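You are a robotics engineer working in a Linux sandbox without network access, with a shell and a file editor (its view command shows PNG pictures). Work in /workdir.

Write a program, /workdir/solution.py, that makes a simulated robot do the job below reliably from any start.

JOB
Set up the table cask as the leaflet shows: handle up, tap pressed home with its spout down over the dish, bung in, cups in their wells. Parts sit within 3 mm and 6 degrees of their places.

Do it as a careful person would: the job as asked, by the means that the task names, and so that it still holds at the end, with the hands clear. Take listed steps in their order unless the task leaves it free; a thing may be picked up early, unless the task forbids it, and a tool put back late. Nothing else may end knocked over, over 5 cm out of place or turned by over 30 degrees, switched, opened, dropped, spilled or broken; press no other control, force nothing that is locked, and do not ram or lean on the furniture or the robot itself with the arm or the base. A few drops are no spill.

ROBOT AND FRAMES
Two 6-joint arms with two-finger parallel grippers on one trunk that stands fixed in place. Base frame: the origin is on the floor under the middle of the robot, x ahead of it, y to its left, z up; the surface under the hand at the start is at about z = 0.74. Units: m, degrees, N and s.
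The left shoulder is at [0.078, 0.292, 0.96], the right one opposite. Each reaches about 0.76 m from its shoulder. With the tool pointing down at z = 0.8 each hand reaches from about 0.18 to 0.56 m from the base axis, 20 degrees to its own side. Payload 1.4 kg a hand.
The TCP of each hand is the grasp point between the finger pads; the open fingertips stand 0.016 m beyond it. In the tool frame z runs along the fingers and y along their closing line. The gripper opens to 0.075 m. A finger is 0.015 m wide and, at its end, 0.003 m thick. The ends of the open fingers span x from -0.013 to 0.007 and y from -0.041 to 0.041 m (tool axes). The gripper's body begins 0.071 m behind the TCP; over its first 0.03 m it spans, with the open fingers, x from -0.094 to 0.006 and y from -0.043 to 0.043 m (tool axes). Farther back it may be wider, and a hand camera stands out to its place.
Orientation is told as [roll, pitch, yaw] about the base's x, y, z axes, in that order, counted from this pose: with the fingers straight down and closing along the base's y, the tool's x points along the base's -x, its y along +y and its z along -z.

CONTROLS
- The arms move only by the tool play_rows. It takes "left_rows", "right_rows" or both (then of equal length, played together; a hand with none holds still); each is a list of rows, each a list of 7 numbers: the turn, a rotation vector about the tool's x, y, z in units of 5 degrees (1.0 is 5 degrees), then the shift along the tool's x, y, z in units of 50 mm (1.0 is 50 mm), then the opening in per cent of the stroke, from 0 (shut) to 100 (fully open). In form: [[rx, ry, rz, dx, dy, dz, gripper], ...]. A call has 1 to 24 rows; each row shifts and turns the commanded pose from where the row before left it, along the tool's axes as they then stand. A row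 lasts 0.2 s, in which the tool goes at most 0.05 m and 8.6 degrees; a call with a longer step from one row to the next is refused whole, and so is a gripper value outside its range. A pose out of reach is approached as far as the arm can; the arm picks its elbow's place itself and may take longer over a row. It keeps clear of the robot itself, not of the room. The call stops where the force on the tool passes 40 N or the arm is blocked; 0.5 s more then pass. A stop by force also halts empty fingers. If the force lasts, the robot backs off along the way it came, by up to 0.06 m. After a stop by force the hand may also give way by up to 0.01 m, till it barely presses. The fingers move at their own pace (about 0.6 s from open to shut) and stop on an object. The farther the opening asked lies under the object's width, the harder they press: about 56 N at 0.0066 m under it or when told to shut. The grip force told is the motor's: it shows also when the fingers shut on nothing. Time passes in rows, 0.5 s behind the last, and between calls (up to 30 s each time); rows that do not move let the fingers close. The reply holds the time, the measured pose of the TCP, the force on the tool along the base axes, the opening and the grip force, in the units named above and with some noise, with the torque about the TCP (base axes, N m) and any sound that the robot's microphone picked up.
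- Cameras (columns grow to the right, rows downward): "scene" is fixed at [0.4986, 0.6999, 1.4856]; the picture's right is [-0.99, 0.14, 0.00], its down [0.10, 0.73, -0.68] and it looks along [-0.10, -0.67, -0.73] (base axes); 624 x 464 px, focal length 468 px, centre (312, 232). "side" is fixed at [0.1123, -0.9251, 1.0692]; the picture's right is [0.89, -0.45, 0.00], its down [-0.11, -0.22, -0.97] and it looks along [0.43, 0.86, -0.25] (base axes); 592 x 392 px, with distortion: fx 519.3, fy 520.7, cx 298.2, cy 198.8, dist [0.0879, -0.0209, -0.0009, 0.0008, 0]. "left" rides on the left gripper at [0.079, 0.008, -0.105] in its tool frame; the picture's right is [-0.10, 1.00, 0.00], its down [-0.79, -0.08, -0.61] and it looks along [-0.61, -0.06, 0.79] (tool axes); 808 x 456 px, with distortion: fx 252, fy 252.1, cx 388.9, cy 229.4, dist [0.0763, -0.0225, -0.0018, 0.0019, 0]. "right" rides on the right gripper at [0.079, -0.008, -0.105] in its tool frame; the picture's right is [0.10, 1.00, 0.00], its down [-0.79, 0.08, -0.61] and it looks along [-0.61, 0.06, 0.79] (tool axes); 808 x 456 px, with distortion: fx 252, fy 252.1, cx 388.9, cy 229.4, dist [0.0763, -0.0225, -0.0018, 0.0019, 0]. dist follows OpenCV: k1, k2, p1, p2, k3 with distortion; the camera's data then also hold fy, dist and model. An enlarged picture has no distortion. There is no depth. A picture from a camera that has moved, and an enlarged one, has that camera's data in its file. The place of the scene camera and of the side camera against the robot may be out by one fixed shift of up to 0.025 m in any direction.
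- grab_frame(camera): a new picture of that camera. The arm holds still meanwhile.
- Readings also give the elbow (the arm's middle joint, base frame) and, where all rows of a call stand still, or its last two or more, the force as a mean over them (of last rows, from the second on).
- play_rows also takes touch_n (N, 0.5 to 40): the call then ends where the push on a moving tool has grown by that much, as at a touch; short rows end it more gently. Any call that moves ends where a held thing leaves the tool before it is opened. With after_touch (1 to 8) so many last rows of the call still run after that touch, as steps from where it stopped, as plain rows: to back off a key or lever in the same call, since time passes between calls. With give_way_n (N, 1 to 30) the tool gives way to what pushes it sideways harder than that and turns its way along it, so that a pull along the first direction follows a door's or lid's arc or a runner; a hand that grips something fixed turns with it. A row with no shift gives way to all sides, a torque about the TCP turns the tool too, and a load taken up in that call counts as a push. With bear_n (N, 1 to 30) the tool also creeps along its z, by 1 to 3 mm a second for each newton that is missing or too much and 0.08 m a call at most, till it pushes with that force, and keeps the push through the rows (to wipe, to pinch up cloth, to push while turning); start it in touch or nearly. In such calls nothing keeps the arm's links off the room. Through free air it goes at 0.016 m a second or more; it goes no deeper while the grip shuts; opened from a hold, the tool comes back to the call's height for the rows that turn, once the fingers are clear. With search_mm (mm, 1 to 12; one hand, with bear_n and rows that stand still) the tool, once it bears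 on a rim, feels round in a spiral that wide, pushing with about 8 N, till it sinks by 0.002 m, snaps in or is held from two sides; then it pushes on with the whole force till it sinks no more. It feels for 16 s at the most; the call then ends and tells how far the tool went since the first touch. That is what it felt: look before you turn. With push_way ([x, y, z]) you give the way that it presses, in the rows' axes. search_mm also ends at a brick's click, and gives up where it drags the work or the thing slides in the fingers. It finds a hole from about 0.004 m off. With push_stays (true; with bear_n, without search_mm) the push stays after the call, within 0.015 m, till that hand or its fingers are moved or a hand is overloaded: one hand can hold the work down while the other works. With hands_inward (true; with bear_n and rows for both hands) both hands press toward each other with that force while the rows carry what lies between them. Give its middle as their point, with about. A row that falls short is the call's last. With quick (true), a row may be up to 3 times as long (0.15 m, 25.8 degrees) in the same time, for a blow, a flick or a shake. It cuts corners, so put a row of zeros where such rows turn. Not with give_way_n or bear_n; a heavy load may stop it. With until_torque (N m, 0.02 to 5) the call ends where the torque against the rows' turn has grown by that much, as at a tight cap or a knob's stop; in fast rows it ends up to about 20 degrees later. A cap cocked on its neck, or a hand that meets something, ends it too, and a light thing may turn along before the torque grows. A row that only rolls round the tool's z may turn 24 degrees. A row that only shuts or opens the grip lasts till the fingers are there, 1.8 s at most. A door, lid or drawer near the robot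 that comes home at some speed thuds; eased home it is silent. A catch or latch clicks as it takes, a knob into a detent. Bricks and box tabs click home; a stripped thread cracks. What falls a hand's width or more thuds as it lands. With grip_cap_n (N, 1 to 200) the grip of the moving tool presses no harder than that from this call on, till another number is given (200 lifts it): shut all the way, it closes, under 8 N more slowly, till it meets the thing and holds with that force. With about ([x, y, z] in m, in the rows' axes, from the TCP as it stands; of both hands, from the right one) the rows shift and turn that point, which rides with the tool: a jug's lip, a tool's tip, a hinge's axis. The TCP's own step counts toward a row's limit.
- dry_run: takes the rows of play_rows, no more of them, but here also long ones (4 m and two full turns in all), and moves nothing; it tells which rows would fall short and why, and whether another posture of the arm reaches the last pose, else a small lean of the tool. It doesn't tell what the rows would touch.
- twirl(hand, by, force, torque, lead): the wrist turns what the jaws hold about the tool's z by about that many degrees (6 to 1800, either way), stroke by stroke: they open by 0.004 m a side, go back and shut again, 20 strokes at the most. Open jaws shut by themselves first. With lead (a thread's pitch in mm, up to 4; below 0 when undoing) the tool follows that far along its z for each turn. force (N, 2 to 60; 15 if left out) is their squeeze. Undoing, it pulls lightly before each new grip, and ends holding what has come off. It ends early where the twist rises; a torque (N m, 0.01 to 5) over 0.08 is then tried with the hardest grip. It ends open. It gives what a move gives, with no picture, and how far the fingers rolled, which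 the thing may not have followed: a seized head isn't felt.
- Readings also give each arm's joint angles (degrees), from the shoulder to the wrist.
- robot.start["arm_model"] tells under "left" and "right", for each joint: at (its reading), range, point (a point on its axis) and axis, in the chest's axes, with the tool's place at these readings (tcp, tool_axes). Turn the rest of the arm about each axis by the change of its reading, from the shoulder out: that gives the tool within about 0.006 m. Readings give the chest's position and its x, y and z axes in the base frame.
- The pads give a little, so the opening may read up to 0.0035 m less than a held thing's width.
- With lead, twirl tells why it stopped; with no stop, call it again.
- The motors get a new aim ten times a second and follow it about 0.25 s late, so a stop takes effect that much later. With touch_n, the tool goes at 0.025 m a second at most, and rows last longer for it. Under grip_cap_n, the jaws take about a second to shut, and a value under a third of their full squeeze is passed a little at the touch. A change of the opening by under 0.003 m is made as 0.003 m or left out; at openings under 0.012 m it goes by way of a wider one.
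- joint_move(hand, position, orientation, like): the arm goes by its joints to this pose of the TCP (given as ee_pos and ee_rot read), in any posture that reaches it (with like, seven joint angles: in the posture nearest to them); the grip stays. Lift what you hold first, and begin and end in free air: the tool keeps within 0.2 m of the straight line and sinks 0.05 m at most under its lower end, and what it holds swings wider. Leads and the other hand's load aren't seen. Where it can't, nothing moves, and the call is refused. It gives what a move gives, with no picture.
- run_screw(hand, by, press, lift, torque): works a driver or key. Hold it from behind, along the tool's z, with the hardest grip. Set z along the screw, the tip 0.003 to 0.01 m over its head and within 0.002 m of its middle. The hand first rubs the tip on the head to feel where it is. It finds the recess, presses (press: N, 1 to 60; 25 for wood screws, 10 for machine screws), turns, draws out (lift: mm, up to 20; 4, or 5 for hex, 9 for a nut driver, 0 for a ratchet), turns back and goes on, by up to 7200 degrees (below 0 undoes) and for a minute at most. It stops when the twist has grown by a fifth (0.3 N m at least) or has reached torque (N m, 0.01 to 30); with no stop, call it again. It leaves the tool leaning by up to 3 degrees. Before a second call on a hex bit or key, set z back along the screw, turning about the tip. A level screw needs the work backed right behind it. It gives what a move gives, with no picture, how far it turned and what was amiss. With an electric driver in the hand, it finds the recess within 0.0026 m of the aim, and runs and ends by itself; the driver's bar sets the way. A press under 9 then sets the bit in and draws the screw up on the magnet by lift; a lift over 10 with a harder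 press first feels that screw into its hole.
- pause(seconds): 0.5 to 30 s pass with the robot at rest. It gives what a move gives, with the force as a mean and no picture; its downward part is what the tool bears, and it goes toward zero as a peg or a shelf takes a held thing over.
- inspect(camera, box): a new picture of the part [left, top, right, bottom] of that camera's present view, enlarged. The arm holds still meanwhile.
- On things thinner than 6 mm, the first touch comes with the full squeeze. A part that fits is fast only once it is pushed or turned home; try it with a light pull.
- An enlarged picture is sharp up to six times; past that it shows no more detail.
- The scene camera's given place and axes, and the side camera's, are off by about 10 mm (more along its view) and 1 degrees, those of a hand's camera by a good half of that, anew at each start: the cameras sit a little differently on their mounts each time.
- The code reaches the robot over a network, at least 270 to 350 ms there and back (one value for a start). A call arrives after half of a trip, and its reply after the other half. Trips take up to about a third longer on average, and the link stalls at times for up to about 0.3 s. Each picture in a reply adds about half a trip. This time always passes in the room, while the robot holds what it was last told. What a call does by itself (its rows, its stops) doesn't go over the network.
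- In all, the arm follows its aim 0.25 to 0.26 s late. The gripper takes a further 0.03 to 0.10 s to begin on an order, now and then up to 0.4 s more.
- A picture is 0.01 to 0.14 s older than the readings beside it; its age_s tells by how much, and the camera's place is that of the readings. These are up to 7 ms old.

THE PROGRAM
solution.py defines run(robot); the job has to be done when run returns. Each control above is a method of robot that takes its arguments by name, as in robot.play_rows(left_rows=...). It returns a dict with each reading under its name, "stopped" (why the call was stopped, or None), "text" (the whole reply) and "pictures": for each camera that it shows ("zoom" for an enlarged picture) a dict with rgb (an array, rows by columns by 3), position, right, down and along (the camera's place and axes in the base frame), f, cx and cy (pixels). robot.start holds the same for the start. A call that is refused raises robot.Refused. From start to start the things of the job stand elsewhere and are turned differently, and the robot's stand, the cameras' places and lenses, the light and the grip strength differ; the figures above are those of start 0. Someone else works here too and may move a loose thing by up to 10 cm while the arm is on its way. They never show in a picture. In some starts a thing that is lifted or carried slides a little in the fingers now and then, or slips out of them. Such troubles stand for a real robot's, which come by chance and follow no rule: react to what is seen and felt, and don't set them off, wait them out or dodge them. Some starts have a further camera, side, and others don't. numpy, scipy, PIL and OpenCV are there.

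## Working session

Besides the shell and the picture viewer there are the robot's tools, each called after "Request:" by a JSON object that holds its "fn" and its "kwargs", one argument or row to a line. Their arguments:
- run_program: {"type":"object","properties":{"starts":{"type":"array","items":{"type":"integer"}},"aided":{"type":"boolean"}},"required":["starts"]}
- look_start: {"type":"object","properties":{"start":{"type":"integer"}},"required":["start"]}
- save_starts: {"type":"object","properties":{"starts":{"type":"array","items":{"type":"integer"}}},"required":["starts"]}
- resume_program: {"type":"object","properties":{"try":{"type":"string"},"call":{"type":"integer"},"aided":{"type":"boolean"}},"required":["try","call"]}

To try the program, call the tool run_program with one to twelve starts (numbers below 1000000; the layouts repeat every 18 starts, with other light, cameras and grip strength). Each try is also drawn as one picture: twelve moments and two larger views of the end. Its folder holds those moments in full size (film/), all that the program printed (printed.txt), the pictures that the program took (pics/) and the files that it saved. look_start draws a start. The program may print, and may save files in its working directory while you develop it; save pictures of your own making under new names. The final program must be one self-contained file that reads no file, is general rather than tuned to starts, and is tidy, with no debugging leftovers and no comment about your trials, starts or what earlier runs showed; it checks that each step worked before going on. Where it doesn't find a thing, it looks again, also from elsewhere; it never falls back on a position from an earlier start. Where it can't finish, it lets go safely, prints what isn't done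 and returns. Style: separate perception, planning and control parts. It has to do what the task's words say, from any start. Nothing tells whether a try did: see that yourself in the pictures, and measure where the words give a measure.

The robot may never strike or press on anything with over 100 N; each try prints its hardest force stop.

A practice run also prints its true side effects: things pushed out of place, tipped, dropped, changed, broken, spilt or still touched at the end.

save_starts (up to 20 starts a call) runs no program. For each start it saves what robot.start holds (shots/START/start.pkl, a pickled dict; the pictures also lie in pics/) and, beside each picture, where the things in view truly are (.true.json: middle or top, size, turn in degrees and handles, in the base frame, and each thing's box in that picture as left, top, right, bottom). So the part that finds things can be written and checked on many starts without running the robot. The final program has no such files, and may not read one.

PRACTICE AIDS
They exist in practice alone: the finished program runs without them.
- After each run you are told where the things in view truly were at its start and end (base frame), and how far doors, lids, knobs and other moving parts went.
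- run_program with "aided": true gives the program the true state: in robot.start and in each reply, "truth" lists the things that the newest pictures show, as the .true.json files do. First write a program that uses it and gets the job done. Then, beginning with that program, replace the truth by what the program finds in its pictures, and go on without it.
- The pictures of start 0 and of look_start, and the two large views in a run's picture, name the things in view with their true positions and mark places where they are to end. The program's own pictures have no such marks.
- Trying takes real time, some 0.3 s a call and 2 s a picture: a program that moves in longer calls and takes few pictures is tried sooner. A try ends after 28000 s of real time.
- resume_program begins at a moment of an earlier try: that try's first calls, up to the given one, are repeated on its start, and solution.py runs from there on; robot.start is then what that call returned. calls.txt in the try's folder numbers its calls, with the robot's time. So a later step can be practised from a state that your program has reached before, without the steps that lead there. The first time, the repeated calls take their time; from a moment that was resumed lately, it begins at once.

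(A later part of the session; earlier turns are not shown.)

View /workdir/pics/s122.png

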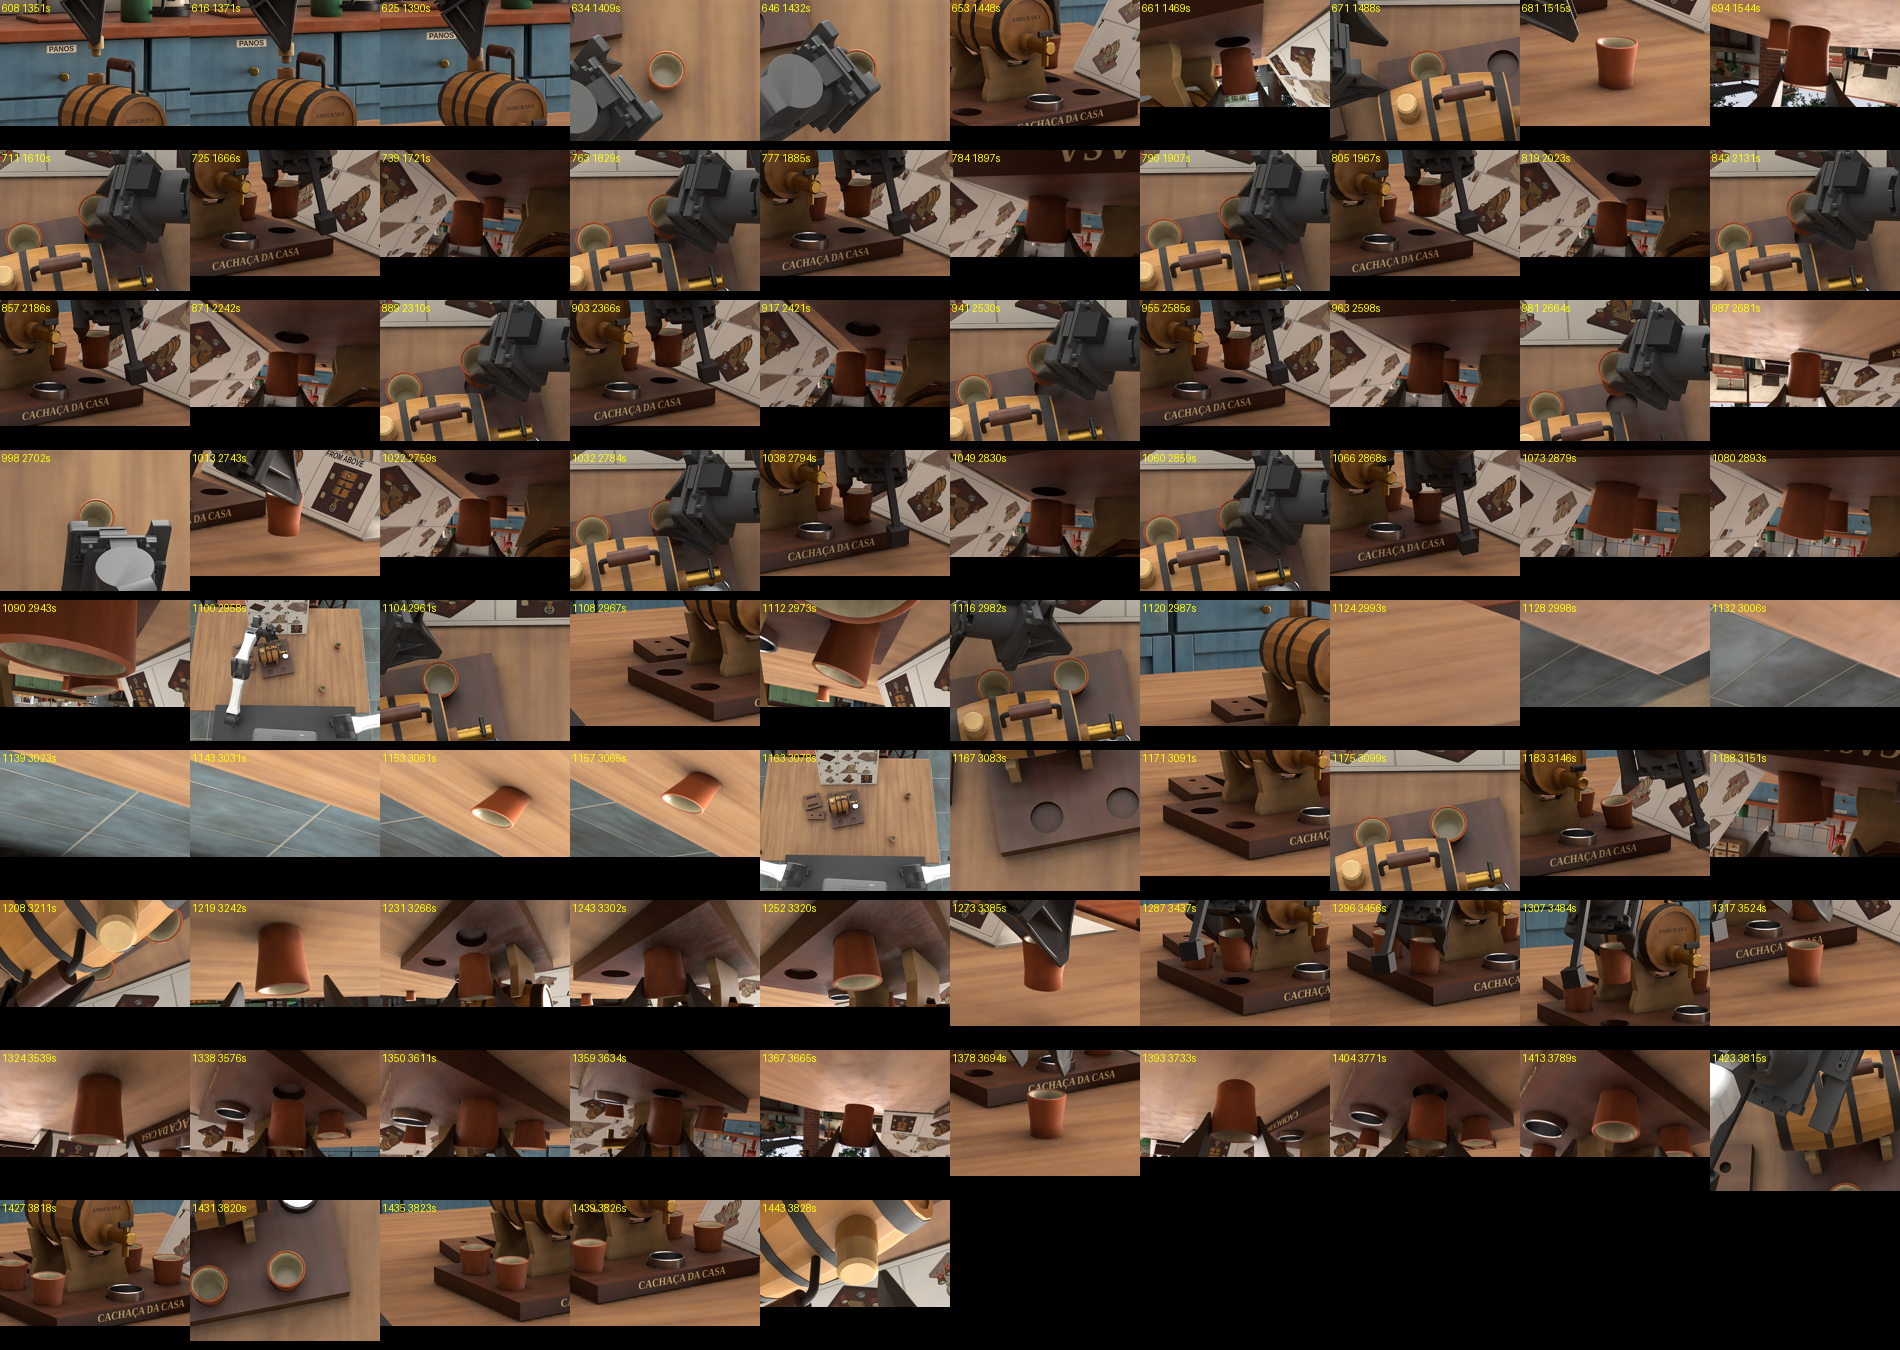

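View /workdir/pics/s128.png

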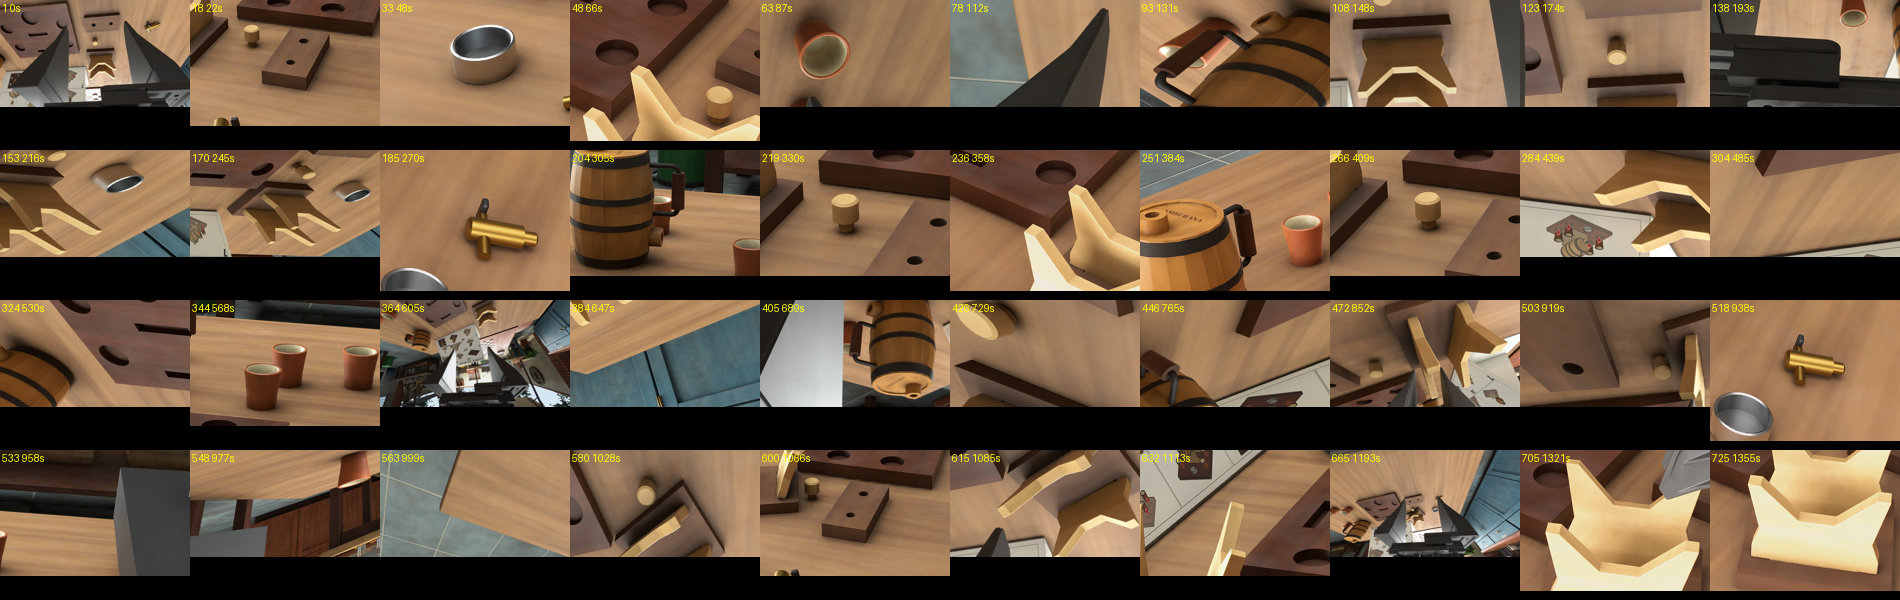

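View /workdir/pics/taps.png

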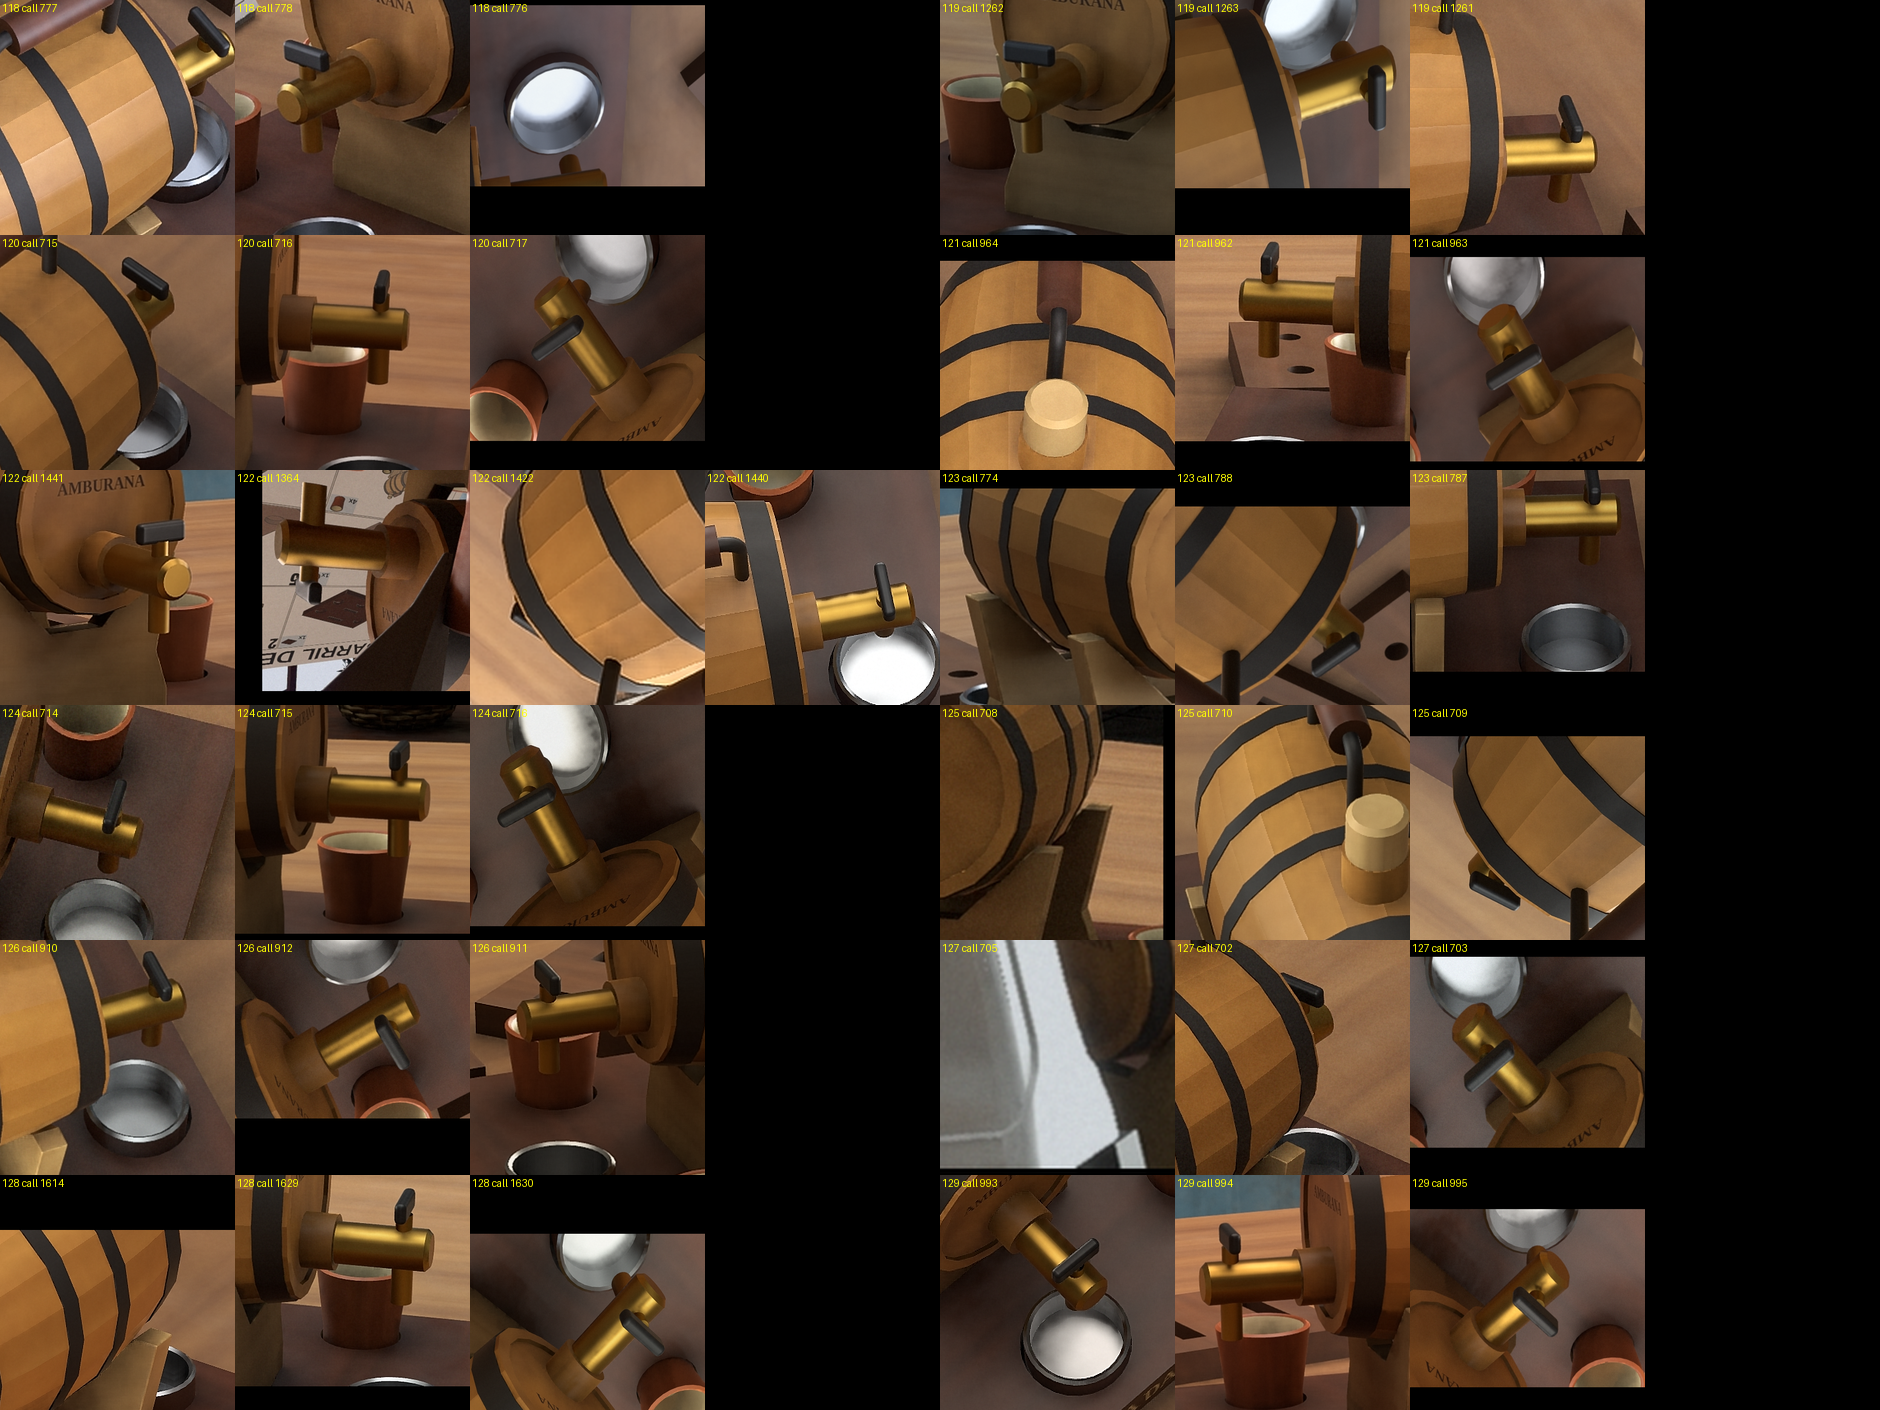

